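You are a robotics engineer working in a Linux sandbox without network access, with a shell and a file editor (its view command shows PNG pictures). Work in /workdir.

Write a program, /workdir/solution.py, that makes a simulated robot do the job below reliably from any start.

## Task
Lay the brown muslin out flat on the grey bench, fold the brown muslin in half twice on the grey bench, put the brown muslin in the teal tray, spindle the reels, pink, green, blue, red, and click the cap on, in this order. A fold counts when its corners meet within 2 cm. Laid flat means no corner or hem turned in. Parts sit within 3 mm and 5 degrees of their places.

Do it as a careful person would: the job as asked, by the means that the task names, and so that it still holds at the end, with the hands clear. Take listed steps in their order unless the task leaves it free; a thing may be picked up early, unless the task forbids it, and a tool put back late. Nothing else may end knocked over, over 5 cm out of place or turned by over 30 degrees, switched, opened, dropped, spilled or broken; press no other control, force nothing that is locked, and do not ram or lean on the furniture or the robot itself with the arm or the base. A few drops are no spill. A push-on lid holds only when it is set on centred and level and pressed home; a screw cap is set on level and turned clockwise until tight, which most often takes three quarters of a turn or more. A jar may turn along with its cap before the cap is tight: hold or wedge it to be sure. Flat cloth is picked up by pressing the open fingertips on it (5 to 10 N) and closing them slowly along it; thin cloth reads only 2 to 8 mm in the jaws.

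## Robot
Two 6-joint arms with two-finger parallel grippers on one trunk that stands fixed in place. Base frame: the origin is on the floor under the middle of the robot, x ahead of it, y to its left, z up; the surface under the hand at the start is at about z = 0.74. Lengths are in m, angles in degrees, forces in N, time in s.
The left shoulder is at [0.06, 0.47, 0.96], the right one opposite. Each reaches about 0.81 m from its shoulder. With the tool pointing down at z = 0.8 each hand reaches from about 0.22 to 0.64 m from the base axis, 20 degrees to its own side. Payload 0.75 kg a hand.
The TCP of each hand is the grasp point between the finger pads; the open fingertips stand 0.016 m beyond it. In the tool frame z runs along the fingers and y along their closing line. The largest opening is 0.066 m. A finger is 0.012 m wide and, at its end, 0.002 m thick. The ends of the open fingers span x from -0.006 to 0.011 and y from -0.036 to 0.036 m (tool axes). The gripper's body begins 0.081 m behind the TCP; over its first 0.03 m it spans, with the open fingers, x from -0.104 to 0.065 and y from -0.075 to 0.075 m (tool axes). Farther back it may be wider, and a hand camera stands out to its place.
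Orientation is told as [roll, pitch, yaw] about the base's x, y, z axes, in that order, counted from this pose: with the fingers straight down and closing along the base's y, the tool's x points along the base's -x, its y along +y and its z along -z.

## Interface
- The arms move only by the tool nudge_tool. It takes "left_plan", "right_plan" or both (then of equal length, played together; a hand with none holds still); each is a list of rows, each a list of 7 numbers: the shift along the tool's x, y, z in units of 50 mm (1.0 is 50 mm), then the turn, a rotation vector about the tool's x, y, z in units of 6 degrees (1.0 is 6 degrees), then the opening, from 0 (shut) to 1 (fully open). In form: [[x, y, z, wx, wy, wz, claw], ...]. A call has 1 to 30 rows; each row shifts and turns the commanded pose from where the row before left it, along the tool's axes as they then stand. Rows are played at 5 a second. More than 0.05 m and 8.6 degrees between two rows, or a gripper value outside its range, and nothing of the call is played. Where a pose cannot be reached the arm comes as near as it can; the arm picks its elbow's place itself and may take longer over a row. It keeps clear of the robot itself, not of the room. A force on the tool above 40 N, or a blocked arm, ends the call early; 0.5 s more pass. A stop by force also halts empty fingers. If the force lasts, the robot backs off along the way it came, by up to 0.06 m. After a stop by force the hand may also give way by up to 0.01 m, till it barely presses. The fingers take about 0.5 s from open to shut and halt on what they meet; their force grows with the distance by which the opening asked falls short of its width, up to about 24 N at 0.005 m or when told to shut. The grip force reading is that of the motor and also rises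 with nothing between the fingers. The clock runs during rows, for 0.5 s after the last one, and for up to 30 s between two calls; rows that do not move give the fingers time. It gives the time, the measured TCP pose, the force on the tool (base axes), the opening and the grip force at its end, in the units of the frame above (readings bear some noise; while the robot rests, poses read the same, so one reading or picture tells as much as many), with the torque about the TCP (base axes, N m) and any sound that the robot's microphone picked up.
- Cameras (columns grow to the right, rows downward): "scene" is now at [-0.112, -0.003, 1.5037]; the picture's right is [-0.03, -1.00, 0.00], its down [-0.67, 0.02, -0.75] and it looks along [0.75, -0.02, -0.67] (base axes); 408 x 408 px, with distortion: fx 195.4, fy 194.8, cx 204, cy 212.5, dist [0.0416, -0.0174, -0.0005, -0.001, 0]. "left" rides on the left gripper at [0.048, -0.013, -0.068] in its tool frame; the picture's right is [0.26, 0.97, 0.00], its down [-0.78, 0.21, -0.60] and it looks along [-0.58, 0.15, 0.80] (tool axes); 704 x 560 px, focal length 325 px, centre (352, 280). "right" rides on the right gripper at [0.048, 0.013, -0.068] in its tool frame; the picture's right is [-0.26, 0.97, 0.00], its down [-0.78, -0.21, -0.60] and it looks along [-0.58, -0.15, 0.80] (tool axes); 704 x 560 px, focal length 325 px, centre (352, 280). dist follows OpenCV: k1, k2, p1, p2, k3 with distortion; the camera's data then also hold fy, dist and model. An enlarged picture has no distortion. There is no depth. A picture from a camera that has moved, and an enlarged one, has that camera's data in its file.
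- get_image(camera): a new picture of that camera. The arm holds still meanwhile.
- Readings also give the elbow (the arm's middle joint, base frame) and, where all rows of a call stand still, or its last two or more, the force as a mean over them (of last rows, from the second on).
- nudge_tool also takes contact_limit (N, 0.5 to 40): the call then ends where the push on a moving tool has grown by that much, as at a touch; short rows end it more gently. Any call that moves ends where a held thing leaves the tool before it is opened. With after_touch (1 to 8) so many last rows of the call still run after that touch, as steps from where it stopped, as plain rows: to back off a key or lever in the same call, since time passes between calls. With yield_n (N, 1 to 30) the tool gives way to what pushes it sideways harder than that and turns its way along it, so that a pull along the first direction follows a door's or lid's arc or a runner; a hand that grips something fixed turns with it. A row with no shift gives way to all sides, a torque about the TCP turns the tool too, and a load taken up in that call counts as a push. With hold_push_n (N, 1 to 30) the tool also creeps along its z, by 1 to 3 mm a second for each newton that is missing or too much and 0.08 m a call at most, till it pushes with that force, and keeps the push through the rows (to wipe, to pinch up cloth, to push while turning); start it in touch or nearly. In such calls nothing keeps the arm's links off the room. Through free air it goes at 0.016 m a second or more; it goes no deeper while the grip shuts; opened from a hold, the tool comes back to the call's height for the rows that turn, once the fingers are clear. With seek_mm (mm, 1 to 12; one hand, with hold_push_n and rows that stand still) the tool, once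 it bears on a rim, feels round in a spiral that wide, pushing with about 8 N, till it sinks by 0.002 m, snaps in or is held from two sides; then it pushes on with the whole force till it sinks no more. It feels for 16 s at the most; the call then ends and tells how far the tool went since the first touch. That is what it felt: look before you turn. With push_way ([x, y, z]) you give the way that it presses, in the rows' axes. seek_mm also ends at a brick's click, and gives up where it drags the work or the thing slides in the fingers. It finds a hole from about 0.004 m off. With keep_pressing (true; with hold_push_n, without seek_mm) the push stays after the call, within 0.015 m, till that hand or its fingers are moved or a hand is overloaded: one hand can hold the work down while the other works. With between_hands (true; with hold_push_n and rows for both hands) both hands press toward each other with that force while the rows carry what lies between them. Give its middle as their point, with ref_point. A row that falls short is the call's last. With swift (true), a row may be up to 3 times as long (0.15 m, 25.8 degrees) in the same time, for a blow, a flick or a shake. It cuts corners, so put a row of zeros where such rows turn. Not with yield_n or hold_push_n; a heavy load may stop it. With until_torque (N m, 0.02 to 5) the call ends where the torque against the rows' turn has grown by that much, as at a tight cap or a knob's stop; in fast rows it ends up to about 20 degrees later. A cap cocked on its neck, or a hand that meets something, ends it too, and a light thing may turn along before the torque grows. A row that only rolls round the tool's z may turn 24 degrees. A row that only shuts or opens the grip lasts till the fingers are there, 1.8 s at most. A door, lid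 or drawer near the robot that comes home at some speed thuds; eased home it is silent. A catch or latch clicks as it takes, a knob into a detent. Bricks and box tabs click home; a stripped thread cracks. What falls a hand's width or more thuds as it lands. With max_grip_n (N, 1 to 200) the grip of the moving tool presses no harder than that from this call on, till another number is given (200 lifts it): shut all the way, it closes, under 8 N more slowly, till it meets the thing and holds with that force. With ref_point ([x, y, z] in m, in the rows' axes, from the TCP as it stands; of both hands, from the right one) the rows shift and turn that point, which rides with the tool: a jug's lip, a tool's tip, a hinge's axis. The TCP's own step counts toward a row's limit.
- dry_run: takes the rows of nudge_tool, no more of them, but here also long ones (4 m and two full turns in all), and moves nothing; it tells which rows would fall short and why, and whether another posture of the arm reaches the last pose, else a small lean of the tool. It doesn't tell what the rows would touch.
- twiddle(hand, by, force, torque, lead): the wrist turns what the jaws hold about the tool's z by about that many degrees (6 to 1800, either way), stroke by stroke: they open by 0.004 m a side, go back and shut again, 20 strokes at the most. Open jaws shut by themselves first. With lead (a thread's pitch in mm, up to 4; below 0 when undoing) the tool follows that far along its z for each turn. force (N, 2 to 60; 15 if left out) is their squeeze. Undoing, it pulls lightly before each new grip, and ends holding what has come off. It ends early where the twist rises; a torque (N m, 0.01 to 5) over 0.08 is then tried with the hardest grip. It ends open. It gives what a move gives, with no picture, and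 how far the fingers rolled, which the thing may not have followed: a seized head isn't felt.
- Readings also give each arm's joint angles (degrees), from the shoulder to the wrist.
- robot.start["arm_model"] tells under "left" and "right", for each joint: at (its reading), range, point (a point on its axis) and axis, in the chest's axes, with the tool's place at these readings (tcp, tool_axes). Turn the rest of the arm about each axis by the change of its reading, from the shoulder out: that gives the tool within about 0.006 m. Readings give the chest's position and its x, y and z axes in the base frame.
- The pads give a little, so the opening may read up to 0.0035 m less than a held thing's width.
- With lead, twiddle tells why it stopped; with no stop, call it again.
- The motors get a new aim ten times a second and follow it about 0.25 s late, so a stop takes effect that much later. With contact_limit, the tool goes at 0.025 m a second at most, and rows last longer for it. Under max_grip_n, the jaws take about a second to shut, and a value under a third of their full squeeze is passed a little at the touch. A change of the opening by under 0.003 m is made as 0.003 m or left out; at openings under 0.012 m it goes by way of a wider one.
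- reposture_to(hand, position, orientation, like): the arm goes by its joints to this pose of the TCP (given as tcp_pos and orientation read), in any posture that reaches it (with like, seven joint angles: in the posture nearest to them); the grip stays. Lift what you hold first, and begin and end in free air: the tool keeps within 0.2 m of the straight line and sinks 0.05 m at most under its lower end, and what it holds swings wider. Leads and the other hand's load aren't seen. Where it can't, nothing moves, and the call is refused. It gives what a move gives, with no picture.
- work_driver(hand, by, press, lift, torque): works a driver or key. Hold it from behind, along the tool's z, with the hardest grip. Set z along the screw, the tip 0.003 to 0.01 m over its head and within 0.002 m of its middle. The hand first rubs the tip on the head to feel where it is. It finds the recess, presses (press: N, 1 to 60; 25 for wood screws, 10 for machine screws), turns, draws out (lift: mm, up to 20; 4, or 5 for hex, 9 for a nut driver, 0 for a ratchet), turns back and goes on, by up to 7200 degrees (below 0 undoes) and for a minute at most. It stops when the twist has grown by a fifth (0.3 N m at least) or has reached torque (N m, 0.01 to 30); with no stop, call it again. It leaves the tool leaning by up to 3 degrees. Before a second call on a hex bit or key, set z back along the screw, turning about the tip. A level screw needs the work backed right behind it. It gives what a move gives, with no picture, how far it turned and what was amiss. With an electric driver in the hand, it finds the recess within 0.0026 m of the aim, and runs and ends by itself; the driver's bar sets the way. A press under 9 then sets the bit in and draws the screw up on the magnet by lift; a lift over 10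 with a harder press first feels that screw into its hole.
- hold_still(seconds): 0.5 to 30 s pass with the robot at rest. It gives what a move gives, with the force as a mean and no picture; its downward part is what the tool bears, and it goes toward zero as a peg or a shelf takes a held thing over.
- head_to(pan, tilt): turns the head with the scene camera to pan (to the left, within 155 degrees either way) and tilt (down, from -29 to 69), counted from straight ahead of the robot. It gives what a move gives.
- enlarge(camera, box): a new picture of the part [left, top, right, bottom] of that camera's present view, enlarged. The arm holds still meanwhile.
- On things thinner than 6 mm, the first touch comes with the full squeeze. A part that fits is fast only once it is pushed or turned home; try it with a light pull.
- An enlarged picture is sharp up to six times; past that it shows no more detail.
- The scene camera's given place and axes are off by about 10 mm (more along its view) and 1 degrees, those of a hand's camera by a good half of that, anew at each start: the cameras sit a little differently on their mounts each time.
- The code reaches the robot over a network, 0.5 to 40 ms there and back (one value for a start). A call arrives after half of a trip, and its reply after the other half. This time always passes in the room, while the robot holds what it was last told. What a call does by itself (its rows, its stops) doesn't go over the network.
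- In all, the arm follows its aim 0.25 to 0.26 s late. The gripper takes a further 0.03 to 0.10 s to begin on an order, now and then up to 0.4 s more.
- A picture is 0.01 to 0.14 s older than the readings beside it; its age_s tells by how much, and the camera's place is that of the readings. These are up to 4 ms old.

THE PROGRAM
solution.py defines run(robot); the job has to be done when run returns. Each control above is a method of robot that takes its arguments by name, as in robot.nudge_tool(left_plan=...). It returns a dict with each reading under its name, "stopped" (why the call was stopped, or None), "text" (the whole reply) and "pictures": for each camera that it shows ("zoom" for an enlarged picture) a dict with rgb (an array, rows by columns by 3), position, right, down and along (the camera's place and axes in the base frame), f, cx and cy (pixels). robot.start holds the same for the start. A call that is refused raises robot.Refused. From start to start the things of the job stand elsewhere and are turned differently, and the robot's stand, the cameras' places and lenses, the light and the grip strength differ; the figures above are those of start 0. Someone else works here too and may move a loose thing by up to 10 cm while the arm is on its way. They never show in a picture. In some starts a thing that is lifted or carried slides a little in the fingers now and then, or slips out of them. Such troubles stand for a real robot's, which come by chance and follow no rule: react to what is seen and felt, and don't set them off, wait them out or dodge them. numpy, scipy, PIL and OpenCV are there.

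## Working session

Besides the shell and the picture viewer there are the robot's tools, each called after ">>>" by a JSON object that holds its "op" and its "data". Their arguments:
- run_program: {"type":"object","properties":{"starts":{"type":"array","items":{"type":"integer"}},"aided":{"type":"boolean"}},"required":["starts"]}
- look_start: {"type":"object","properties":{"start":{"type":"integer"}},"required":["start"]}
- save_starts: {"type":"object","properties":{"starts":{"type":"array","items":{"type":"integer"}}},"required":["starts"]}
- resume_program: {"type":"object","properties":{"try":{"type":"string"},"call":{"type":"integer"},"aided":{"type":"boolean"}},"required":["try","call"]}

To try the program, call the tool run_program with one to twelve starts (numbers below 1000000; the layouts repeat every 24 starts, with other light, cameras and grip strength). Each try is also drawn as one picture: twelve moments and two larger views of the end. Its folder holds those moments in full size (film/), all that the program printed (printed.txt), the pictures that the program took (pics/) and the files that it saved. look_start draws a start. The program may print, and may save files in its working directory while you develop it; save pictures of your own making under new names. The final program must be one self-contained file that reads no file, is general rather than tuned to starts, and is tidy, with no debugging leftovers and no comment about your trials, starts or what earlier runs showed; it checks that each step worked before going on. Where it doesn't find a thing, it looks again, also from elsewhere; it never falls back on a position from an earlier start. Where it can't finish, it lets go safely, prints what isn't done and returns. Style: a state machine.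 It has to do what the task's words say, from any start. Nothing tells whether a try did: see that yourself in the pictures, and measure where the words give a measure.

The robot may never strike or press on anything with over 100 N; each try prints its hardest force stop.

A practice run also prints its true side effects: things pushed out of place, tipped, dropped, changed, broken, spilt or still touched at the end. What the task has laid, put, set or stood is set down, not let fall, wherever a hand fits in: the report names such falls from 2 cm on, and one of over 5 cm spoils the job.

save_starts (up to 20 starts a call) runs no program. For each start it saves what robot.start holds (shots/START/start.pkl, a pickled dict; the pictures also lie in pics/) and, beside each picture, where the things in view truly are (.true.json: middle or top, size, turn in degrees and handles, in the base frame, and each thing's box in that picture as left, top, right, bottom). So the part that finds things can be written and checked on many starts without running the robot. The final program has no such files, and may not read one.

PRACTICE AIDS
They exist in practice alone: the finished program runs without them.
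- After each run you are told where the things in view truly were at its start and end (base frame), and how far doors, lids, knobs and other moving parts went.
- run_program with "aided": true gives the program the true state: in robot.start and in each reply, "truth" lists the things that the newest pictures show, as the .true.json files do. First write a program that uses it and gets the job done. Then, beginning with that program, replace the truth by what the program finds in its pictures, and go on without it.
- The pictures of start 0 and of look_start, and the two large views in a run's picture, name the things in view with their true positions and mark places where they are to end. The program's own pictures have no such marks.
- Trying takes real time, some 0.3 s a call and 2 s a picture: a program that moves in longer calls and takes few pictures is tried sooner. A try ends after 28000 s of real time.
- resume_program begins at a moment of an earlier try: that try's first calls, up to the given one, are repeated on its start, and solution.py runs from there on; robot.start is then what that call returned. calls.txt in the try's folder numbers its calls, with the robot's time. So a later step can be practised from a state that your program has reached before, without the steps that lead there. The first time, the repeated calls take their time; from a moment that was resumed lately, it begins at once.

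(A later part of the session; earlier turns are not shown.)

```bash
cd /workdir; cat src/e_handling.py src/g_muslin.py
```

```text
# ---------------------------------------------------------------- moves that several steps share

PARKED = {"left": (np.array([0.31, 0.50, 1.04]), pointing(0)), "right": (np.array([0.36, -0.42, 1.02]), pointing(0))}


def reachable_pose(rig, hand, tip, axes):
    """The pose with the fingertips at tip, leaned from these axes as far as the arm needs, its body clear of the bench."""
    leaned = rig.arms[hand].leaned_to_reach(np.asarray(tip, float), axes)
    if leaned is None:
        raise Trouble(f"the {hand} hand cannot reach {np.round(tip, 2)}")
    place, _ = tip_pose(tip, leaned)
    return place + UP * max(0.008 - clearance(hand, (place, leaned), 0.0, ()), 0.0), leaned


def travel(rig, goals, height, **options):
    """Go up to that height, across, and down to the goals."""
    routes = {}
    for hand, (place, axes) in goals.items():
        here, now = rig.pose(hand)
        routes[hand] = [reachable_pose(rig, hand, at_height(p + a @ FINGERTIP, max(height, (p + a @ FINGERTIP)[2])), a)
                        for p, a in ((here, now), (place, axes))] + [(place, axes)]
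    stopped = rig.follow(routes, **options)
    if stopped or any(norm(rig.pose(hand)[0] - place) > 0.025 for hand, (place, _) in goals.items()):
        raise Trouble(f"a hand did not get to its goal ({stopped or 'fell short'})")


def park(rig, hands=HANDS):
    away = [h for h in hands if norm(rig.pose(h)[0] - PARKED[h][0]) > 0.03]
    if away:
        travel(rig, {h: PARKED[h] for h in away}, 0.93, step=0.045)


def pushing_down(rig, hand, force):
    return {"hold_push_n": force, "push_way": [float(x) for x in -rig.pose(hand)[1][2]]}


def slide_tray(rig, tray, goals):
    """Take the tray by its left wall and slide it through the goals (x, y, yaw)."""
    def grip(pose, z):
        outward = perp(toward(pose[2]))
        return tip_pose(at_height(pose[:2] + outward * (TRAY_SIZE / 2 - 0.003), z), pointing(pose[2]))

    low = BENCH_Z + 0.017
    travel(rig, {"left": grip(tray, low + 0.035)}, 0.88, opening={"left": 0.028})
    rig.move({"left": grip(tray, low + 0.03)}, within=0.002)
    stopped = rig.move({"left": grip(tray, low)}, step=0.015)
    rig.set_jaws({"left": 0.0}, rows=2)
    log('  tray gripped', st(rig, 'left'))  #D
    held = not stopped and 0.002 < rig.opening("left") < 0.009
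    if held:
        rig.follow({"left": [grip(goal, low) for goal in goals]}, step=0.018)
        rig.move({"left": grip(goals[-1], low)}, step=0.015)
    rig.set_jaws({"left": 0.022})
    place, axes = rig.pose("left")
    rig.move({"left": (place + 0.06 * UP, axes)})
    if not held:
        raise Trouble("the fingers missed the tray's wall")


# ---------------------------------------------------------------- the muslin

Grip = namedtuple("Grip", "cost target spot axes opening straddles")

STRADDLE_OPENING, STRADDLE_PRESS, BITE = 0.064, 5.0, 0.017
PINCH_OPENING, PINCH_PRESS = 0.042, 6.0
HEM_SPAN = 0.316        # between the fingertips, when they hold a hem taut by its corners
FOLD_LIFT, FOLD_DRAG = 0.2, 0.215       # held at that height, the cloth ends that far ahead
SPRING = 0.063          # folded over and let go, a corner springs that far past the fingertips
# Distance still to go and height of a hand that lays a hanging cloth out behind it, in cloth lengths.
LAY_ROUTE = ((1.15, 1.06), (1.15, 0.92), (0.8, 0.85), (0.57, 0.64), (0.36, 0.43), (0.18, 0.22), (0.06, 0.1), (0.0, 0.055))
# Share of the way and height of a hand that folds the cloth over and draws it taut.
FOLD_ROUTE = ((0.2, 0.14), (0.45, 0.08), (0.7, 0.04), (0.88, 0.026), (1.0, 0.02))


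def bench_pose(spot, axes, rise=0.0):
    """The pose with the fingertips that far above the spot."""
    return tip_pose(at_height(spot, BENCH_Z + 0.002 + rise + FINGERTIP_HALF_WIDTH * abs(axes[2, 0])), axes)


def hover_pose(grip):
    """The pose from which the hand's camera sees the spot of the grip."""
    return bench_pose(grip.spot - 0.04 * grip.axes[:2, 2], grip.axes, 0.05)


class Muslin:
    """Spreading, folding and carrying the muslin on the free part of the bench."""

    def __init__(self, rig, front, right, posts):
        self.rig, self.front, self.right, self.posts = rig, front, right, posts
        self.place = np.array([front + 0.032, max(right + 0.02, -0.04)])    # of the near right corner, laid flat
        self.near = np.array([front + 0.2, right + 0.15])
        self.laid_by_hem = False
        self.chance = np.random.default_rng(0)

    # -- looking

    def see(self):
        zone = at_height(rectangle((self.front + 0.21, self.right + 0.2), (0.46, 0.6), 0.0), BENCH_Z)
        sheet = Sheet(self.rig.scene_view(zone), Chart((self.front - 0.002, -0.45), (0.95, 0.7), 0.0015), self.near, 0.004)
        self.near = sheet.middle
        snap(self.rig, sheet)  #D
        return sheet

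    def see_close(self, hand, spot):
        low = np.maximum(spot - 0.075, [self.front, -np.inf])
        view = self.rig.look(hand)
        save(f'h{self.rig.ncall:03d}', view)  #D
        return Sheet(view, Chart(low, spot + 0.075, 0.0007), spot, 0.0006)

    @staticmethod
    def is_flat(sheet):
        tips = sheet.corners()
        sides = [norm(a.corner - b.corner) for a, b in zip(tips, tips[1:] + tips[:1])]
        return all(map(is_square, tips)) and min(sides) > CLOTH_SIDE - 0.017 and sheet.share > 0.94

    def lies_ready(self, sheet):
        """Whether the cloth lies flat, and where both hands can fold it."""
        right, _, _, left = (tip.corner for tip in sheet.corners())
        return (self.is_flat(sheet) and abs(right[1] - self.place[1]) < 0.04 and abs(heading(left - right) - 90) < 8
                and self.front + 0.017 < min(left[0], right[0]) < self.front + 0.1)

    # -- taking hold

    def fits(self, hand, spot, axes, opening):
        fingers = spot + np.outer((1, -1), opening / 2 * axes[:2, 1])
        return (fingers[:, 0].min() > self.front + 0.002 and fingers[:, 1].min() > self.right - 0.065
                and clearance(hand, bench_pose(spot, axes), opening, self.posts) > 0.006)

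    @staticmethod
    def straddles(sheet, tip, yaw, bite):
        """Spots and openings for a grip across the tip, the best first."""
        ways = ((sheet.straddle_spot(tip, yaw, opening, share * bite), opening)
                for share in (1.0, 0.85, 0.7) for opening in (STRADDLE_OPENING, 0.054))
        return ((spot, opening) for spot, opening in ways if spot is not None)

    def plan_grip(self, hand, sheet, target, tip=None):
        """The best way for that hand to take the cloth at the target, or None; across the tip, if there is one."""
        arm, options = self.rig.arms[hand], []
        ahead = arm.heading_to(target)
        for yaw in ahead + np.arange(-110, 111, 10):
            askew = abs(wrap(yaw - heading(tip.inward), 180)) if tip else 0.0
            strain = askew / 40 + abs(yaw - ahead) / 150
            if tip and askew < 35:
                options += [(strain + rank / 5, yaw, spot, opening, True)
                            for rank, (spot, opening) in enumerate(self.straddles(sheet, tip, yaw, BITE))]
            spot = sheet.pinch_spot(target, yaw, PINCH_OPENING)
            if spot is not None:
                options.append((strain + 100 * norm(spot - target), yaw, spot, PINCH_OPENING, False))
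        best = None
        for cost, yaw, spot, opening, straddles in sorted(options, key=lambda option: option[0]):
            if best and cost >= best.cost:
                break
            axes = arm.level_grip(at_height(spot, BENCH_Z), yaw)
            if axes is not None and self.fits(hand, spot, axes, opening):
                grip = Grip(cost + (lean_of(axes) / 25) ** 2, target, spot, axes, opening, straddles)
                best = grip if best is None or grip.cost < best.cost else best
        return best

    def corner_grip(self, hand, tip, lean=0.0):
        """The grip straight across a square corner, leaning at least that far."""
        arm = self.rig.arms[hand]
        spot = tip.corner + BITE * tip.inward
        yaw = arm.heading_to(spot) + wrap(heading(tip.inward) - arm.heading_to(spot), 180)
        axes = arm.level_grip(at_height(spot, BENCH_Z), yaw)
        if axes is None:
            raise Trouble(f"a corner is out of the {hand} hand's reach")
        return Grip(0.0, tip.point, spot, pointing(yaw, max(lean, lean_of(axes))), STRADDLE_OPENING, True)

    def hover(self, grips):
        travel(self.rig, {h: hover_pose(g) for h, g in grips.items()}, 0.86,
               opening={h: STRADDLE_OPENING for h in grips}, step=0.045)

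    def aim(self, hand, grip, bite, exactly):
        """The grip as the hand's own camera sees it from just above."""
        sheet, yaw = self.see_close(hand, grip.spot), yaw_of(grip.axes)
        tips = [tip for tip in sheet.tips(0.024) if grip.straddles and norm(tip.point - grip.target) < 0.03]
        for tip in sorted(tips, key=lambda tip: norm(tip.point - grip.target)):
            for spot, opening in self.straddles(sheet, tip, yaw, bite):
                if self.fits(hand, spot, grip.axes, opening):
                    return grip._replace(target=tip.point, spot=spot, opening=opening)
        spot = None if exactly else sheet.pinch_spot(grip.spot, yaw, PINCH_OPENING)
        if spot is None or norm(spot - grip.spot) > 0.035 or not self.fits(hand, spot, grip.axes, PINCH_OPENING):
            raise Trouble("the muslin is not where it was seen")
        return grip._replace(spot=spot, opening=PINCH_OPENING, straddles=False)

    def holds(self, hand):
        return self.rig.jaws[hand] == 0 and self.rig.opening(hand) > 0.0005

    def take(self, hand, grip, bite=BITE, exactly=False):
        """From just above, press the open fingertips down and shut them slowly; gives the grip as it was made."""
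        rig = self.rig
        for _ in range(3):
            grip = self.aim(hand, grip, bite, exactly)
            opening, press = grip.opening, STRADDLE_PRESS if grip.straddles else PINCH_PRESS
            down = bench_pose(grip.spot, grip.axes)
            rig.move({hand: bench_pose(grip.spot, grip.axes, 0.015)}, within=0.002, opening={hand: opening})
            if norm(rig.pose(hand)[0] - down[0]) > 0.025:
                raise Trouble("a hand did not get down to the muslin")
            rig.follow({hand: [down, rig.arms[hand].pressing_pose(*down, -0.7 * press * UP)]}, step=0.008, pressing=True)
            rig.set_jaws({hand: opening}, rows=2, **pushing_down(rig, hand, press))
            log('  pressed', grip.straddles, f3(grip.spot), 'yaw', round(yaw_of(grip.axes)), st(rig, hand))  #D
            for _ in range(4):
                if not rig.set_jaws({hand: 0.0}, rows=1 + int(rig.jaws[hand] / 0.007), **pushing_down(rig, hand, press)):
                    break
                rig.jaws[hand], rig.aim[hand] = rig.opening(hand), read_pose(rig.reading, hand)
            rig.follow({hand: [down, bench_pose(grip.spot, grip.axes, 0.015)]}, step=0.012)
            log('  shut', st(rig, hand)); save(f'g{rig.ncall:03d}', rig.look(hand))  #D
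            if self.holds(hand):
                return grip
            rig.move({hand: hover_pose(grip)}, opening={hand: STRADDLE_OPENING})
        raise Trouble("the fingers did not catch the muslin")

    # -- carrying

    def carry(self, routes, step=0.03, within=None):
        """Take the cloth through waypoints (tip, axes), the hands leaning as far as their arms need."""
        rig = self.rig
        poses = {h: [reachable_pose(rig, h, tip, axes) for tip, axes in route] for h, route in routes.items()}
        stopped = rig.follow(poses, step=step) or rig.correct({h: route[-1] for h, route in poses.items()}, within)
        if stopped or not all(self.holds(hand) for hand in routes):
            raise Trouble("the muslin slipped out of the fingers")

    def glide(self, goals, step=0.035):
        """Carry the cloth straight to each hand's (tip, axes)."""
        rig, routes = self.rig, {}
        shares = np.linspace(0, 1, 2 + int(max(norm(tip - rig.tip(h)) for h, (tip, _) in goals.items()) / 0.07))[1:]
        for hand, (tip, axes) in goals.items():
            here, now, last = rig.tip(hand), rig.pose(hand)[1], reachable_pose(rig, hand, tip, axes)[1]
            routes[hand] = [(here + t * (tip - here), now @ turn(t * rotvec_of(now.T @ last))) for t in shares]
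        self.carry(routes, step)

    def stretch(self, most):
        """Move the hands apart until the cloth holds them back; tells how far apart they keep it taut."""
        rig, gain = self.rig, 0.016
        while True:
            apart = rig.tip("left") - rig.tip("right")
            if norm(apart) > most - 0.008:
                return min(norm(apart), most)
            self.carry({h: [(rig.tip(h) + SIDE[h] * 0.008 * unit(apart), rig.pose(h)[1])] for h in HANDS})
            gain, last = norm(rig.tip("left") - rig.tip("right")) - norm(apart), gain
            log('   stretch', f3(norm(apart) + gain), f3(gain), f3(rig.force('right')[1] - rig.force('left')[1], 1))  #D
            if gain + last < 0.02:
                return norm(apart) - 0.004

    def lay(self, ends, axes, way, length, room=1.15):
        """Lay the hanging cloth out behind the hands as they go that way to their ends, over room lengths at most."""
        routes = {h: [(end + at_height(-min(back, room) * length * way, up * length), axes[h]) for back, up in LAY_ROUTE]
                  for h, end in ends.items()}
        self.glide({h: route[0] for h, route in routes.items()})
        self.carry({h: route[1:] for h, route in routes.items()}, step=0.022)

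    def release(self, hands):
        """Open the hands where they are and take them away."""
        rig = self.rig
        rig.set_jaws({h: 0.04 for h in hands}, rows=2)
        rig.follow({h: [reachable_pose(rig, h, rig.tip(h) + 0.05 * UP, rig.pose(h)[1])] for h in hands}, step=0.02)
        park(rig)

    def put_down(self):
        """Lower whatever the hands still hold of the cloth onto the free part of the bench, and let go."""
        rig = self.rig
        holding = [h for h in HANDS if self.holds(h)]
        if holding:
            inward = np.mean([np.clip(rig.tip(h)[:2], self.place + 0.08, self.place + (0.16, 0.2)) - rig.tip(h)[:2]
                              for h in holding], 0) * (len(holding) == 1 or np.array([1, 0]))
            rig.follow({h: [reachable_pose(rig, h, at_height(rig.tip(h)[:2] + inward, z), pointing(yaw_of(rig.pose(h)[1])))
                            for z in (rig.tip(h)[2], BENCH_Z + 0.04)] for h in holding})
            self.release(holding)

    # -- spreading

    def open_further(self, sheet):
        """One step toward flat: lay the cloth out by a hem if one shows, else open it crosswise."""
        hem = self.plan_hem(sheet) if sheet.share > (0.7 if self.laid_by_hem else 0.3) else None
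        self.laid_by_hem = False
        if hem:
            self.lay_by_hem(sheet, *hem)
            self.laid_by_hem = True
        else:
            self.open_crosswise(self.lift_by_a_corner(sheet))

    def lift_by_a_corner(self, sheet):
        choices = [(grip.cost / 3 + corner_doubt(tip) / 2 - 25 * norm(tip.point - sheet.middle) + self.chance.random(), hand, grip)
                   for tip in sheet.tips() for hand in HANDS for grip in [self.plan_grip(hand, sheet, tip.point, tip)] if grip]
        if not choices:
            raise Trouble("no part of the muslin is within reach")
        _, hand, grip = min(choices, key=lambda choice: choice[0])
        self.hover({hand: grip})
        self.take(hand, grip)
        axes = pointing(self.rig.arms[hand].heading_to(sheet.middle))
        self.glide({hand: (at_height((self.rig.tip(hand)[:2] + sheet.middle) / 2, BENCH_Z + 0.2), axes)})
        self.glide({hand: (at_height(self.place + (0.1, 0.11), BENCH_Z + 0.47), axes)})
        return hand

    def open_crosswise(self, hand):
        """One hand holds the cloth by a corner. The other takes it beside the opposite one, and both lay it out."""
        rig, other = self.rig, OTHER[hand]
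        first, last = ((self.front + 0.08, 0.21), (self.front + 0.2, self.right + 0.02)) if hand == "right" else (
            (self.front + 0.1, self.right + 0.05), (self.front + 0.2, self.right + 0.42))
        first, last = np.array(first), np.array(last)
        axes = pointing(rig.arms[hand].heading_to((first + last) / 2))
        route = [(at_height(first + t * (last - first), BENCH_Z + up), axes)
                 for t, up in ((0, 0.46), (0.15, 0.42), (0.4, 0.33), (0.65, 0.24), (0.85, 0.17), (1, 0.13))]
        self.glide({hand: route[0]})
        self.carry({hand: route[1:]}, step=0.025)
        sheet = self.see()
        end = sheet.tip_toward(heading(first - last)).index
        beside = [sheet.edge[(end + k * round(0.06 / sheet.STEP)) % len(sheet.edge)] for k in (1, -1)]
        grips = [grip for point in beside for grip in [self.plan_grip(other, sheet, point)] if grip]
        if not grips:
            raise Trouble("the trailing end of the muslin is out of reach")
        grip = min(grips, key=lambda grip: grip.cost)
        self.hover({other: grip})
        self.take(other, grip)
        apart = np.clip(norm(rig.tip("left") - rig.tip("right")) - 0.02, 0.22, 0.4)
        axes = {h: pointing(-SIDE[h] * 35) for h in HANDS}
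        self.glide({h: (np.array([self.front + 0.08, self.right + 0.22 + SIDE[h] * apart / 2, BENCH_Z + 0.3]), axes[h])
                    for h in HANDS})
        apart = self.stretch(0.43)
        self.lay({h: np.array([self.front + 0.29, self.right + 0.02 + apart * (h == "left"), BENCH_Z]) for h in HANDS},
                 axes, toward(0), 0.24)
        self.release(HANDS)

    def plan_hem(self, sheet):
        """Both hands' tips and grips for the pair of tips that looks most like the ends of a hem, or None."""
        choices, grips = [], {}
        for a, b in itertools.permutations(sheet.tips(), 2):
            length = norm(b.point - a.point)
            bow = np.abs((sheet.arc(a.index, b.index) - a.point) @ perp(unit(b.point - a.point))).max()
            if 0.26 < length < 0.365 and bow < 0.04:
                tips = dict(zip(("right", "left"), sorted((a, b), key=lambda tip: tip.point[1])))
                for hand, tip in tips.items():
                    if (hand, tip.index) not in grips:
                        grips[hand, tip.index] = self.plan_grip(hand, sheet, tip.point, tip)
                pair = {hand: grips[hand, tip.index] for hand, tip in tips.items()}
                if all(pair.values()):
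                    doubt = abs(length - 0.338) / 0.02 + bow / 0.012 + corner_doubt(a) + corner_doubt(b)
                    choices.append((doubt + sum(grip.cost for grip in pair.values()) / 4 + self.chance.random(), tips, pair))
                log('  hem', f3(a.point), f3(b.point), f3(choices[-1][0], 1) if all(pair.values()) else None)  #D
        return min(choices, key=lambda choice: choice[0])[1:] if choices else None

    def lay_by_hem(self, sheet, tips, grips):
        """Lift the cloth by the ends of a hem and lay it out, so that its good corners come to lie near the robot."""
        rig, hem = self.rig, tips["left"].point - tips["right"].point
        self.hover(grips)
        grips = {h: self.take(h, grips[h]) for h in HANDS}
        held_well = (sheet.share > 0.7 and norm(tips["left"].corner - tips["right"].corner) > CLOTH_SIDE - 0.02
                     and all(is_square(tips[h]) and grips[h].straddles for h in HANDS)
                     and (sheet.middle - tips["right"].point) @ toward(0) > 0.1 and abs(heading(hem) - 90) < 35)
        inset = np.mean([abs((g.spot - tips["right"].point) @ perp(unit(hem))) for g in grips.values()])
        length = CLOTH_SIDE - 0.007 - np.clip(inset, 0.01, 0.04)
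        axes = {h: pointing(np.clip(wrap(yaw_of(g.axes) + 90 - heading(hem)), -70, 70)) for h, g in grips.items()}
        span = grips["left"].spot - grips["right"].spot
        apart, centre = min(norm(span) - 0.02, HEM_SPAN), grips["right"].spot + span / 2
        middle = self.place[1] + CLOTH_SIDE / 2 - 0.02 * (not held_well)
        self.glide({h: (at_height(centre + SIDE[h] * apart / 2 * unit(span) + 0.4 * (sheet.middle - centre), BENCH_Z + 0.15),
                        grips[h].axes) for h in HANDS})
        self.glide({h: (np.array([self.front + 0.17, middle + SIDE[h] * apart / 2, BENCH_Z + 0.37]), axes[h]) for h in HANDS})
        apart = HEM_SPAN if held_well else self.stretch(HEM_SPAN)
        log('  lay', 'fine' if held_well else 'rough', f3(length), f3(apart))  #D
        x = self.place[0] + (CLOTH_SIDE - length - 0.005 if held_well else length)
        ends = {h: np.array([x, middle + SIDE[h] * apart / 2, BENCH_Z]) for h in HANDS}
        if not held_well:
            self.lay(ends, axes, toward(0), length, (x - self.front) / length)
            return self.release(HANDS)
        room = next((room for room in np.arange(1.15, 1.0, -0.025) if rig.arms["right"].leaned_to_reach(
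            ends["right"] + length * np.array([room, 0, LAY_ROUTE[0][1]]), axes["right"], 78) is not None), 1.0)
        for _ in range(3):
            self.lay(ends, axes, toward(180), length, room)
            sheet = self.see()
            if all(is_square(sheet.tip_toward(way)) and sheet.tip_toward(way).corner[0] > x + length - 0.02 for way in (-45, 45)):
                break
        return self.release(HANDS)

    # -- folding

    def fold_over(self, grips, lifted, find_corners):
        """Lift an end of the cloth to those places, then lay it over so that it springs onto the corners found."""
        rig = self.rig
        self.hover(grips)
        grips = {h: self.take(h, grip, exactly=True) for h, grip in grips.items()}
        self.glide({h: (at_height(lifted[h], BENCH_Z + FOLD_LIFT), grips[h].axes) for h in HANDS}, step=0.022)
        corners = find_corners(self.see())
        across = unit(corners["left"] - corners["right"])
        way = perp(across) * np.sign(perp(across) @ (corners["left"] - lifted["left"]))
        routes = {}
        for hand in HANDS:
            here, goal = rig.tip(hand)[:2], corners[hand] - SPRING * way - SIDE[hand] * 0.018 * across
            routes[hand] = [(at_height(here + t * (goal - here), BENCH_Z + up), grips[hand].axes) for t, up in FOLD_ROUTE]
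        log('  lower corners', f3(corners['left']), f3(corners['right']), 'lifted', f3(rig.tip('left')), f3(rig.tip('right')))  #D
        self.carry(routes, step=0.018)
        log('  over', f3(rig.tip('left')), f3(rig.tip('right')))  #D
        [save(f'o{rig.ncall:03d}{h}', rig.look(h)) for h in HANDS]  #D
        self.see()  #D
        self.release(HANDS)
        return corners

    def fold_once(self, sheet):
        """Near hem onto far hem."""
        near_right, far_right, far_left, near_left = sheet.corners()
        length = norm(far_left.corner - far_right.corner)
        middle = (near_left.corner[1] + near_right.corner[1]) / 2
        middle += np.clip(self.place[1] + CLOTH_SIDE / 2 - middle, -0.05, 0.05)
        lifted = {h: np.array([self.front - 0.012, middle + SIDE[h] * HEM_SPAN / 2]) for h in HANDS}

        def far_corners(sheet):
            left = self.corner_near(sheet, lifted["left"] + (FOLD_DRAG, 0.018))
            hem = sheet.arc(left.index - round(0.22 / sheet.STEP), left.index - round(0.02 / sheet.STEP))[::-1]
            hem = hem[np.abs(hem[:, 0] - left.corner[0]) < 0.035]
            return {"left": left.corner, "right": left.corner + length * fit_line(hem)[1]}

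        return self.fold_over({"left": self.corner_grip("left", near_left), "right": self.corner_grip("right", near_right)},
                              lifted, far_corners)

    def fold_twice(self, sheet):
        """Right end onto left end: the left hand has the two corners, the right hand the end of the crease."""
        near_right, far_right, _, _ = sheet.corners()
        grips = {"left": self.corner_grip("left", far_right), "right": self.corner_grip("right", near_right, lean=30)}
        y = self.place[1] - 0.02
        lifted = {h: np.array([grip.spot[0] - SIDE[h] * 0.004, y]) for h, grip in grips.items()}
        return self.fold_over(grips, lifted, lambda sheet: {
            h: self.corner_near(sheet, lifted[h] + (SIDE[h] * 0.018, FOLD_DRAG)).corner for h in HANDS})

    @staticmethod
    def corner_near(sheet, point):
        tip = min(sheet.tips(), key=lambda tip: norm(tip.point - point), default=None)
        if tip is None or norm(tip.point - point) > 0.06:
            raise Trouble("the corner to fold onto is not in sight")
        return tip

    def lay_in_tray(self, sheet, tray):
        """Take all four corners in one grip and lay the folded cloth in along the tray's diagonal."""
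        rig, grip = self.rig, self.corner_grip("left", sheet.corners()[2])
        self.hover({"left": grip})
        self.take("left", grip, bite=0.021, exactly=True)
        way, length = toward(tray[2] + 45), 0.225
        axes = pointing(heading(way))
        self.glide({"left": (at_height((grip.spot + sheet.middle) / 2, BENCH_Z + 0.12), axes)}, step=0.025)
        self.glide({"left": (at_height(sheet.middle, BENCH_Z + 0.3), axes)}, step=0.025)
        end = at_height(tray[:2] + 0.102 * way, BENCH_Z + TRAY_FLOOR + 0.005)
        self.glide({"left": (end + at_height(-length * way, 0.29), axes)})
        save(f'p{rig.ncall:03d}', rig.scene_view(rig.tip('left') - [0, 0, 0.12], 0.2))  #D
        self.lay({"left": end}, {"left": axes}, way, length, 1.0)
        self.release(["left"])
```

```bash
cd /workdir; cat src/y_job.py dev/debug.py dev/run0.py dev/run1.py dev/t6.py dev/t8.py dev/t9.py dev/t12.py dev/t13.py dev/t15.py build.py; sed -n 268,282p src/c_vision.py | head -0; grep -n "def straddle_spot" -A 18 src/c_vision.py
```

```text
# ---------------------------------------------------------------- the job

class Job:
    """The state machine. Each state does one step, checks it, and names the state that follows."""

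    # State: how often it may be entered, and the state that follows trouble in it.
    STATES = {"survey": (3, "survey"), "move_tray_aside": (4, "move_tray_aside"), "spread": (24, "spread"),
              "fold_once": (8, "spread"), "fold_twice": (8, "spread"), "stow": (6, "spread"),
              "move_tray_back": (4, "move_tray_back")}

    def __init__(self, robot):
        self.rig = Rig(robot)
        self.state, self.visits = "survey", dict.fromkeys(self.STATES, 0)
        self.muslin = self.tray = self.tray_home = self.tray_aside = None

    def step(self):
        state = self.state
        self.visits[state] += 1
        try:
            self.state = getattr(self, state)()
        except Trouble as trouble:
            log('TROUBLE', state, trouble)  #D
            self.state = self.STATES[state][1]
            self.recover()

    def recover(self):
        if self.muslin:
            self.muslin.put_down()
        park(self.rig)

    def survey(self):
        rig = self.rig
        rig.call("head_to", pan=0, tilt=48)
        rig.move(PARKED, opening={h: FULL_OPENING for h in HANDS})
        rig.scene = View(rig.call("get_image", camera="scene")["pictures"]["scene"])
        survey = Survey(rig)
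        survey.take_pictures()
        agreement = survey.solve()
        log(agreement, survey.board, survey.tray, survey.bench)  #D
        rig.scene = rig.scene.moved(rig.scene.place + rig.scene_error[:3], turn(rig.scene_error[3:]) @ rig.scene.axes)
        self.board, self.holes = survey.board, survey.holes
        rig.board = survey.board  #D
        front, right = survey.bench[0], survey.board[1] + 0.17
        self.spindle = guess_spindle(survey.shots[1]["view"], survey.board)
        posts = [(*self.spindle, 0.008, BOARD_Z + SPINDLE_HEIGHT), (*self.spindle, SPINDLE_FOOT_RADIUS, BOARD_Z + 0.013)]
        posts += [(*hole[:2], REEL_RADIUS[name] + 0.003, BOARD_Z + 0.029) for name, hole in survey.holes.items()]
        self.muslin = Muslin(rig, front, right, posts)
        self.tray_home = np.r_[survey.tray[:2], wrap(survey.tray[2], 90)]
        self.tray, self.tray_aside = self.tray_home, np.array([front + 0.135, right + 0.67, 0.0])
        return "move_tray_aside"

    def tray_route(self):
        home, aside = self.tray_home, self.tray_aside
        return [home, np.array([aside[0] + 0.005, home[1] + 0.03, home[2] / 2]), np.array([aside[0], home[1] + 0.08, 0.0]), aside]

    def move_tray_aside(self):
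        slide_tray(self.rig, self.tray, self.tray_route()[1:])
        park(self.rig)
        self.tray = self.tray_aside
        return "spread"

    def spread(self):
        sheet = self.muslin.see()
        if self.muslin.lies_ready(sheet):
            return "fold_once"
        self.muslin.open_further(sheet)
        return "spread"

    def fold_once(self):
        self.muslin.fold_once(self.muslin.see())
        return "fold_twice"

    def fold_twice(self):
        self.muslin.fold_twice(self.muslin.see())
        return "stow"

    def stow(self):
        self.muslin.lay_in_tray(self.muslin.see(), self.tray)
        save('tray1', self.rig.scene_view(at_height(self.tray[:2], BENCH_Z), 0.18)); log('in tray', f3(tcorners(self.rig)))  #D
        return "move_tray_back"

    def move_tray_back(self):
        slide_tray(self.rig, self.tray, self.tray_route()[-2::-1])
        park(self.rig)
        save('tray2', self.rig.scene_view(at_height(self.tray_home[:2], BENCH_Z), 0.18)); log('home', f3(tcorners(self.rig)))  #D
        return "done"
import time, pickle, traceback, os
_LOG=[None]
def log(*a):
    if _LOG[0] is None: _LOG[0]=open('log.txt','a')
    print(*a,file=_LOG[0],flush=True)
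def f3(v,n=3): return np.round(np.asarray(v,float),n).tolist()
TRUTH={}
_call=Rig.call
def _logged(self,control,**k):
    r=_call(self,control,**k); self.ncall=getattr(self,'ncall',0)+1
    for t in r.get('truth') or []: TRUTH[t['name']]=t
    if r.get('stopped'): log('   STOP',self.ncall,r['stopped'][:150])
    return r
Rig.call=_logged
def st(rig,h): return f"[{rig.ncall} t{rig.reading['time_s']}] {h} tip{f3(rig.tip(h),4)} lean{angle_between(rig.pose(h)[1][:,2],-UP):.0f} F{f3(rig.force(h),1)} w{rig.opening(h)}"
import glob as _glob, copy as _copy
def checkpoint(job,name):
    rig=job.rig; robot=rig.robot; rig.robot=None; rig.reading.pop('pictures',None)
    f=open(f'ck_{rig.ncall:04d}_{name}.pkl','wb'); _P(f).dump((dict(job.__dict__),TRUTH)); f.close(); rig.robot=robot
    open('ck.txt','a').write(f"{rig.ncall} {name} {rig.reading['time_s']} {' '.join(map(str,list(rig.reading['left_tcp_pos'])+list(rig.reading['right_tcp_pos'])))}\n")
    log('== checkpoint',rig.ncall,name,rig.reading['time_s'])
class _P(pickle.Pickler):
    def persistent_id(self,o):
        return o.__name__ if isinstance(o,type) and globals().get(o.__name__) is o and o.__module__==Trouble.__module__ else None
    def reducer_override(self,o):
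        t=type(o)
        if t.__module__==Trouble.__module__ and globals().get(t.__name__) is t and not isinstance(o,type):
            import copyreg; return copyreg._reconstructor,(t,object,None),o.__dict__
        return NotImplemented
class _U(pickle.Unpickler):
    def persistent_load(self,n): return globals()[n]
def restore(job,robot):
    s=robot.start
    if s['time_s']<1: return None
    key=np.r_[s['time_s']*0.01,s['left_tcp_pos'],s['right_tcp_pos']]; c=[]
    for f in _glob.glob('/workdir/runs/*_start'+os.getcwd().split('start')[-1].split('_')[0]+'*/ck.txt'):
        for l in open(f):
            w=l.split(); c.append((round(norm(np.array(w[2:],float)*np.r_[0.01,np.ones(6)]-key),4),-int(f.split('/')[-2][:3]),f[:-6]+f'ck_{int(w[0]):04d}_{w[1]}.pkl',w[1]))
    d,_,f,name=min(c); log('restore',f,d)
    state,T=_U(open(f,'rb')).load(); job.__dict__.update(state); TRUTH.update(T); job.rig.robot=robot
    return name
def save(name,view):
    cv2.imwrite(name+'.png',view.rgb[...,::-1]); pickle.dump((view.__dict__,dict(TRUTH)),open(name+'.pkl','wb'))
def gauge(job,p):
    job=getattr(job,'rig',job)
    B=np.array(TRUTH['small project board']['centre']); p=np.asarray(p,float)
    return (p-B)@turn(UP*np.radians(wrap(job.board[2],180))).T+np.r_[job.board[:2],B[2]]
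def tcorners(job): return gauge(job,TRUTH['brown muslin']['own_corners'])
_play=Rig.play
def _checked(self,paths,**k):
    for h,p in paths.items():
        sp=[self.arms[h].spare(a,b) for a,b,_ in p]
        if min(sp)<-1: log('   REACH',h,f3(min(sp),1),f3(p[int(np.argmin(sp))][0]))
    return _play(self,paths,**k)
Rig.play=_checked

def snap(rig,sh):
    name=f's{rig.ncall:03d}'; save(name,sh.view)
    m=TRUTH.get('brown muslin')
    log(name,'share',f3(sh.share,2),*[f"({t.corner[0]:.3f},{t.corner[1]:.3f} a{t.angle:.0f} c{t.crooked*1000:.1f} b{t.blunt*1000:.1f})" for t in sh.corners()])
    if m: log('     true',f3(tcorners(rig)),'open',m['lies_open'],'top',m['top_z'])
def run(robot):
    job=Job.__new__(Job)
    if not restore(job,robot): job.__init__(robot)
    t0=job.rig.reading['time_s']
    while job.state!='done' and not STOP(job,job.rig.reading['time_s']-t0):
        try: job.step()
        except Exception: log(traceback.format_exc()); return
        checkpoint(job,job.state)
def next_experiment():
    for k in range(1000):
        try: os.close(os.open(f'/workdir/dev/exp/{k}',os.O_CREAT|os.O_EXCL)); return k
        except FileExistsError: pass
def run(robot):
    job=Job.__new__(Job)
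    if not restore(job,robot): job.__init__(robot)
    k=next_experiment(); log('experiment',k)
    try: EXPERIMENTS[k%len(EXPERIMENTS)](job)
    except Exception: log(traceback.format_exc())
    checkpoint(job,job.state)
def steps(job,state,n):
    job.state=state
    for _ in range(n):
        job.step(); checkpoint(job,job.state)
        if job.state in('spread','done'): break
def STOP(job,t): return t>260
_restore=restore
def restore(job,robot):
    name=_restore(job,robot)
    if name=='end':
        rig=job.rig; rig.grey={'left':np.array([171,184,181.]),'right':np.array([179,181,174.])}; rig.board=job.board
        rig.grey['scene']=bench_grey(rig.scene)
        job.muslin=Muslin(rig,job.front,job.yr,job.m.posts); job.state='spread'; job.visits=dict.fromkeys(Job.STATES,0)
        job.tray_home=np.r_[job.tray[:2],wrap(job.tray[2],90)]; job.tray=job.tray_aside=np.array([job.front+0.135,job.yr+0.67,0]); del job.m
    return name
exec(open('/workdir/dev/t6.py').read()); exec(open('/workdir/dev/run1.py').read())
DRAPE=((1.35,1.15),(1.15,0.98),(0.8,0.8),(0.55,0.55),(0.3,0.3),(0.12,0.15),(0.0,0.1))
def mfold(job,points,insets,yaws,leans,end,way,opening=0.032,press=7.0):
    global PINCH_PRESS; PINCH_PRESS=press
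    m,rig=job.muslin,job.rig; grips={}
    across=unit(points['left']-points['right'])
    for h in HANDS:
        spot=points[h]-SIDE[h]*insets[h]*across
        axes=rig.arms[h].level_grip(at_height(spot,BENCH_Z),yaws[h],48); log(h,f3(spot),yaws[h],axes is not None and lean_of(axes))
        grips[h]=Grip(0,spot,spot,pointing(yaws[h],max(leans[h],lean_of(axes))),opening,False)
    m.aim=lambda h,g,b,e:(m.see_close(h,g.spot),g)[1]
    m.hover(grips)
    for h in HANDS: m.take(h,grips[h])
    span=norm(grips['left'].spot-grips['right'].spot)-0.004; L=0.16
    m.glide({h:(at_height((grips['left'].spot+grips['right'].spot)/2+SIDE[h]*span/2*across,BENCH_Z+0.19),grips[h].axes) for h in HANDS},step=0.02)
    m.see(); save(f'p{rig.ncall:03d}', rig.scene_view(rig.tip('left') - [0, 0, 0.1], 0.3))
    new=perp(way)*np.sign(perp(way)@across)
    routes={h:[(at_height(end+SIDE[h]*span/2*new-back*L*way,BENCH_Z+up*L),turn(UP*np.radians(heading(new)-heading(across)))@grips[h].axes) for back,up in DRAPE] for h in HANDS}
    m.glide({h:r[0] for h,r in routes.items()},step=0.025); m.carry({h:r[1:] for h,r in routes.items()},step=0.015)
    m.see(); m.release(HANDS); del m.aim
    return m.see()
def first(job):
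    m=job.muslin; nr,fr,fl,nl=[t.corner for t in m.see().corners()]
    sh=mfold(job,{'left':(nl+fl)/2,'right':(nr+fr)/2},{'left':0.012,'right':0.012},{'left':-90,'right':90},{'left':0,'right':0},np.array([m.front+0.045,m.right+0.185]),toward(180))
    checkpoint(job,'folded')
    return sh
def second(job,sh,**k):
    m=job.muslin; nr,fr,fl,nl=[t.corner for t in sh.corners()]
    p={'left':(fr+fl)/2,'right':(nr+nl)/2}; yaw=heading(p['left']-p['right'])
    return mfold(job,p,{'left':0.018,'right':0.018},{'left':yaw,'right':yaw},{'left':0,'right':35},np.array([m.front+0.12,m.right+0.02]),toward(-90),**k)
EXPERIMENTS=[lambda job:second(job,first(job))]
exec(open('/workdir/dev/t8.py').read())
def grab(rig,hand,spot,axes,opening,press,shift=(0,0),rows=8,lift=0.02):
    down=bench_pose(spot,axes); shift=at_height(np.array(shift,float),0.0)
    rig.move({hand:bench_pose(spot,axes,0.015)},within=0.002,opening={hand:opening})
    rig.follow({hand:[down,rig.arms[hand].pressing_pose(*down,-0.7*press*UP)]},step=0.008,pressing=True)
    rig.set_jaws({hand:opening},rows=2,**pushing_down(rig,hand,press)); a=st(rig,hand); n=0
    while rig.set_jaws({hand:0.0},rows=max(1,round(rows*rig.jaws[hand]/opening)),shift=shift*rig.jaws[hand]/opening,**pushing_down(rig,hand,press)) and n<4:
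        n+=1; log('    stopped at',rig.opening(hand)); rig.jaws[hand]=rig.opening(hand); rig.aim[hand]=read_pose(rig.reading,hand)
    b=st(rig,hand)
    rig.follow({hand:[bench_pose(spot+shift[:2],axes),bench_pose(spot+shift[:2],axes,lift)]},step=0.012)
    log(' grab',f3(spot),opening,press,'\n     ',a,'\n     ',b,'\n     ',st(rig,hand)); save(f'g{rig.ncall:03d}',rig.look(hand))
def pinches(job):
    m,rig=job.muslin,job.rig; k=0
    for rep in range(3):
      for opening,press,rows in ((0.032,7,8),(0.048,7,12),(0.022,7,6),(0.04,4,10),(0.04,11,10),(0.04,7,24)):
        sh=m.see(); nr,fr,fl,nl=[t.corner for t in sh.corners()]
        hand,a,b=(('left',fl,nl),('right',nr,fr),('left',nl,nr))[k%3]
        t=(0.3,0.5,0.7,0.4,0.6,0.5)[k//3]; t=t*0.7 if k%3 else t
        way=unit(b-a); yaw=heading(perp(way)); spot=sh.pinch_spot(a+t*(b-a),yaw,opening,0.006); k+=1
        axes=rig.arms[hand].level_grip(at_height(spot,BENCH_Z),yaw)
        if axes is None: log('no reach'); continue
        travel(rig,{hand:bench_pose(spot,axes,0.03)},0.85,opening={hand:opening},step=0.045)
        grab(rig,hand,spot,axes,opening,press,rows=rows)
        rig.set_jaws({hand:0.04}); park(rig)
      k+=0
def scoopfold(depth,moving,press=7):
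  def go(job):
    m,rig=job.muslin,job.rig; nr,fr,fl,nl=[t.corner for t in m.see().corners()]
    p={'left':(fr+fl)/2,'right':(nr+nl)/2}; across=unit(p['left']-p['right']); w=depth+0.012
    axes={h:pointing(heading(across)-SIDE[h]*90,25) for h in HANDS}
    spots={h:p[h]-SIDE[h]*across*(depth-w/2) for h in HANDS}
    travel(rig,{h:bench_pose(spots[h],axes[h],0.05) for h in HANDS},0.88,opening={h:w for h in HANDS},step=0.045)
    for h in HANDS:
        save(f'g{rig.ncall:03d}',rig.look(h)); grab(rig,h,spots[h],axes[h],w,press,-SIDE[h]*across*w/2*moving,rows=10,lift=0.015)
    span=norm(rig.tip('left')-rig.tip('right'))+0.003; mid=(rig.tip('left')+rig.tip('right'))[:2]/2; L=0.165
    m.glide({h:(at_height(mid+SIDE[h]*span/2*across,BENCH_Z+0.2),axes[h]) for h in HANDS},step=0.02); m.see()
    end,way=np.array([m.front+0.13,m.right+0.02]),toward(-90)
    routes={h:[(at_height(end+SIDE[h]*span/2*across-back*L*way,BENCH_Z+up*L),axes[h]) for back,up in DRAPE] for h in HANDS}
    m.glide({h:r[0] for h,r in routes.items()},step=0.025); m.carry({h:r[1:] for h,r in routes.items()},step=0.015)
    m.release(HANDS); m.see()
  return go
EXPERIMENTS=[scoopfold(0.026,1),scoopfold(0.034,0.5),pinches]
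exec(open('/workdir/dev/t9.py').read())
def looks(job):
    rig=job.rig; job.muslin.see(); [save(f'o{rig.ncall:03d}{h}', rig.look(h)) for h in HANDS]
def drape(job,tips,start,way,leans,bite=0.019,low=0.016,name='fold'):
    m,rig=job.muslin,job.rig
    grips={h:m.corner_grip(h,t,leans[h](t.corner)) for h,t in tips.items()}
    grips={h:g._replace(spot=tips[h].corner+bite*tips[h].inward) for h,g in grips.items()}
    m.hover(grips)
    for h,g in grips.items(): grab(rig,h,g.spot,g.axes,0.064,5,rows=8,lift=0.012)
    a=grips['left'].spot-grips['right'].spot; span=norm(a)-0.006; across=perp(way)*np.sign(perp(way)@a); tw=heading(across)-heading(a)
    def pose(h,xy,up): return at_height(xy,BENCH_Z+up),pointing(yaw_of(grips[h].axes)+tw,leans[h](xy))
    at=lambda h,d,up:pose(h,start+SIDE[h]*span/2*across+d*way,up)
    m.carry({h:[at(h,0.03,0.1),at(h,0.07,0.25),at(h,0.06,0.37),at(h,-0.02,0.375)] for h in HANDS},step=0.03)
    log(st(rig,'left'),st(rig,'right')); looks(job)
    m.carry({h:[at(h,0.0,0.335),at(h,0.05,0.295),at(h,0.12,0.235),at(h,0.19,0.18)] for h in HANDS},step=0.02)
    looks(job)
    T=tcorners(rig); T=T[np.argsort(T[:,2])[:2]]; log('lower',f3(T),st(rig,'left'),st(rig,'right'))
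    k=bite*0.8
    if name=='fold':
        T=T[np.argsort(T[:,1])][:,:2]; across=unit(T[1]-T[0]); way=-perp(across); c=T.mean(0)+k*way
    else: c=T.mean(0)[:2]+k*way+(k+span/2)*across
    goal={h:c+SIDE[h]*span/2*across for h in HANDS}; here={h:rig.tip(h)[:2] for h in HANDS}
    route=lambda pts:{h:[pose(h,here[h]+t*(goal[h]-here[h]),up) for t,up in pts] for h in HANDS}
    m.carry(route(((0.2,0.145),(0.45,0.1),(0.7,0.06))),step=0.018); looks(job)
    m.carry(route(((0.9,0.028),(1,low))),step=0.015)
    log(f3(goal['left']),f3(goal['right']),st(rig,'left'),st(rig,'right')); looks(job)
    m.release(HANDS); m.see(); checkpoint(job,name)
def one(job):
    m=job.muslin; nr,fr,fl,nl=m.see().corners()
    drape(job,{'left':nl,'right':nr},np.array([m.front+0.035,m.right+0.23]),toward(0),{h:lambda p:0 for h in HANDS})
def two(job):
    m=job.muslin; nr,fr,fl,nl=m.see().corners()
    drape(job,{'left':fr,'right':nr},np.array([m.front+0.12,m.right+0.08]),toward(90),{'left':lambda p:0,'right':lambda p:np.interp(p[1]-m.right,(0.05,0.2),(28,46))},name='twice')
EXPERIMENTS=[lambda job:(one(job),two(job))]
exec(open('/workdir/dev/t12.py').read())
RAMP=((0.2,0.19),(0.17,0.162),(0.11,0.11),(0.05,0.055),(0.02,0.025),(0,0.016))
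def a1(job):
    m=job.muslin; nr,fr,fl,nl=m.see().corners()
    drape(job,{'left':fr,'right':nr},np.array([m.front+0.125,m.right+0.08]),toward(90),{'left':lambda p:0,'right':lambda p:np.interp(p[1]-m.right,(0.05,0.2),(28,46))},name='twice',bite=0.022)
def a3(job,rise=0.05):
    m,rig=job.muslin,job.rig; nr,fr,fl,nl=[t.corner for t in m.see().corners()]
    p={'left':(fr+fl)/2,'right':(nr+nl)/2}; across=unit(p['left']-p['right']); yaw=heading(across)
    spots={h:p[h]-SIDE[h]*0.015*across for h in HANDS}; axes={'left':rig.arms['left'].level_grip(at_height(spots['left'],BENCH_Z),yaw,45),'right':pointing(yaw,35)}
    travel(rig,{'right':bench_pose(spots['right'],axes['right'],0.04)},0.88,opening={'right':0.05},step=0.045)
    grab(rig,'right',spots['right'],axes['right'],0.05,5,rows=10,lift=0.012)
    for up in (0.025,rise):
        m.carry({'right':[(at_height(spots['right'],BENCH_Z+up),axes['right'])]},step=0.012); m.see()
    travel(rig,{'left':bench_pose(spots['left'],axes['left'],0.06)},0.88,opening={'left':0.064},step=0.045); save(f'g{rig.ncall:03d}',rig.look('left'))
    grab(rig,'left',spots['left'],axes['left'],0.064,2,rows=10,lift=0.012)
    span=norm(spots['left']-spots['right'])-0.003; mid=(spots['left']+spots['right'])/2
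    m.glide({h:(at_height(mid+SIDE[h]*span/2*across,BENCH_Z+0.2),axes[h]) for h in HANDS},step=0.02); m.see()
    end,way=np.array([m.front+0.13,m.right+0.02]),toward(-90)
    routes={h:[(at_height(end+SIDE[h]*span/2*across-back*way,BENCH_Z+up),axes[h]) for back,up in RAMP] for h in HANDS}
    m.glide({h:r[0] for h,r in routes.items()},step=0.025); m.carry({h:r[1:] for h,r in routes.items()},step=0.015)
    m.release(HANDS); m.see()
EXPERIMENTS=[a1,a3]
exec(open('/workdir/dev/t9.py').read())
def looks(job):
    rig=job.rig; sh=job.muslin.see(); [save(f'o{rig.ncall:03d}{h}', rig.look(h)) for h in HANDS]; return sh
def near(job,leans):
    m,rig=job.muslin,job.rig; nr,fr,fl,nl=m.see().corners(); tips={'left':nl,'right':nr}
    grips={h:m.corner_grip(h,t,leans[h]) for h,t in tips.items()}; m.hover(grips)
    return {h:m.take(h,g,0.018,True) for h,g in grips.items()}
def drape(job,low=0.016):
    m,rig=job.muslin,job.rig; g=near(job,{'left':0,'right':0}); span=0.318; y=m.right+0.22; axes={h:pointing(-SIDE[h]*45) for h in HANDS}
    at=lambda h,d,up:(np.array([m.front+d,y+SIDE[h]*span/2,BENCH_Z+up]),axes[h])
    m.carry({h:[at(h,0.03,0.1),at(h,0.03,0.25),at(h,0.02,0.37),at(h,0.0,0.37)] for h in HANDS},step=0.035,within=0.004); m.see()
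    m.carry({h:[at(h,0.01,0.335),at(h,0.07,0.315),at(h,0.13,0.285),at(h,0.2,0.23),at(h,0.255,0.18)] for h in HANDS},step=0.03,within=0.004)
    sh=looks(job); r,l=sh.tip_toward(-135).corner,sh.tip_toward(135).corner; across=unit(l-r); way=-perp(across)
    c=(r+l)/2+0.015*way; goal={h:c+SIDE[h]*span/2*across for h in HANDS}; here={h:rig.tip(h)[:2] for h in HANDS}
    route=lambda pts:{h:[(at_height(here[h]+t*(goal[h]-here[h]),BENCH_Z+up),axes[h]) for t,up in pts] for h in HANDS}
    m.carry(route(((0.25,0.165),(0.5,0.13),(0.75,0.085))),step=0.018); looks(job)
    m.carry(route(((0.92,0.04),(1,low))),step=0.015,within=0.003)
    log(f3(goal['left']),f3(goal['right']),st(rig,'left'),st(rig,'right')); looks(job)
    m.release(HANDS); m.see(); checkpoint(job,'fold')
def roll(job,spring=0.022,low=0.03):
    m,rig=job.muslin,job.rig; g=near(job,{'left':12,'right':28}); span=0.314; y=m.right+0.22
    mid={h:pointing(SIDE[h]*10,30,-SIDE[h]*80) for h in HANDS}; over={h:pointing(SIDE[h]*70,47,-SIDE[h]*115) for h in HANDS}
    at=lambda h,d,up,axes:(np.array([m.front+d,y+SIDE[h]*span/2,BENCH_Z+up]),axes[h])
    m.carry({h:[at(h,0.03,0.1,{h:pointing(-SIDE[h]*35,15) for h in HANDS}),at(h,0.01,0.18,mid),at(h,0.0,0.2,over)] for h in HANDS},step=0.02,within=0.004)
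    sh=looks(job); T=tcorners(rig); T=T[np.argsort(T[:,2])[:2]]; r,l=T[np.argsort(T[:,1])][:,:2]; across=unit(l-r); way=-perp(across)
    c=(r+l)/2-spring*way; goal={h:c+SIDE[h]*span/2*across for h in HANDS}
    m.carry({h:[(at_height(rig.tip(h)[:2]+t*(goal[h]-rig.tip(h)[:2]),BENCH_Z+up),over[h]) for t,up in ((0.25,0.16),(0.5,0.11),(0.75,0.065),(0.9,0.042),(1,low))] for h in HANDS},step=0.018,within=0.003)
    log(f3(goal['left']),f3(goal['right']),st(rig,'left'),st(rig,'right')); looks(job)
    rig.set_jaws({h:0.04 for h in HANDS},rows=2)
    rig.follow({h:[(rig.pose(h)[0]-0.03*rig.pose(h)[1][:,2]+0.02*UP,rig.pose(h)[1]),(rig.pose(h)[0]+0.12*UP+[0,SIDE[h]*0.05,0],pointing(SIDE[h]*30))] for h in HANDS},step=0.025); park(rig); m.see(); checkpoint(job,'fold')
EXPERIMENTS=[drape,roll]
import glob,sys
code=''.join(open(f).read() for f in sorted(glob.glob('/workdir/src/[a-y]_*.py')))
clean=''.join(l for l in code.splitlines(True) if not l.rstrip().endswith('#D'))
open('/workdir/dev/lib.py','w').write(clean)
if len(sys.argv)>1:
    code+='\n\n'+open('/workdir/dev/debug.py').read()+'\n\n'+open('/workdir/dev/run0.py').read()+''.join(open(f).read() for f in sys.argv[1:])
else:
    code=clean+open('/workdir/src/z_run.py').read()
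open('/workdir/solution.py','w').write(code)
303:    def straddle_spot(self, tip, yaw, opening, bite):
304-        """The spot where the open fingertips stand on the bench with a tip between them, or None.
305-
306-        bite is how far a square corner would stick out beyond the fingers."""
307-        inward = toward(yaw) * np.sign(toward(yaw) @ tip.inward)
308-        along, across = np.arange(-0.012, 0.05, 0.001), np.arange(-0.042, 0.042, 0.001)
309-        cloth = self.inside(tip.point + along[:, None, None] * inward + across[:, None] * perp(inward)) > self.chart.cell / 2
310-        row = int(np.searchsorted(np.cumsum(cloth.sum(1)) * 1e-6, bite ** 2))
311-        if not 12 < row < 46:
312-            return None
313-        taken, band = across[cloth[row]], across[cloth[row - 6:row + 7].any(0)]
314-        spare = (opening - np.ptp(band)) / 2 - 0.003
315-        if spare < 0:
316-            return None
317-        middle = (band[0] + band[-1]) / 2
318-        return tip.point + along[row] * inward + np.clip(taken.mean(), middle - spare / 2, middle + spare / 2) * perp(inward)
319-
320-
321-def corner_doubt(tip):
```

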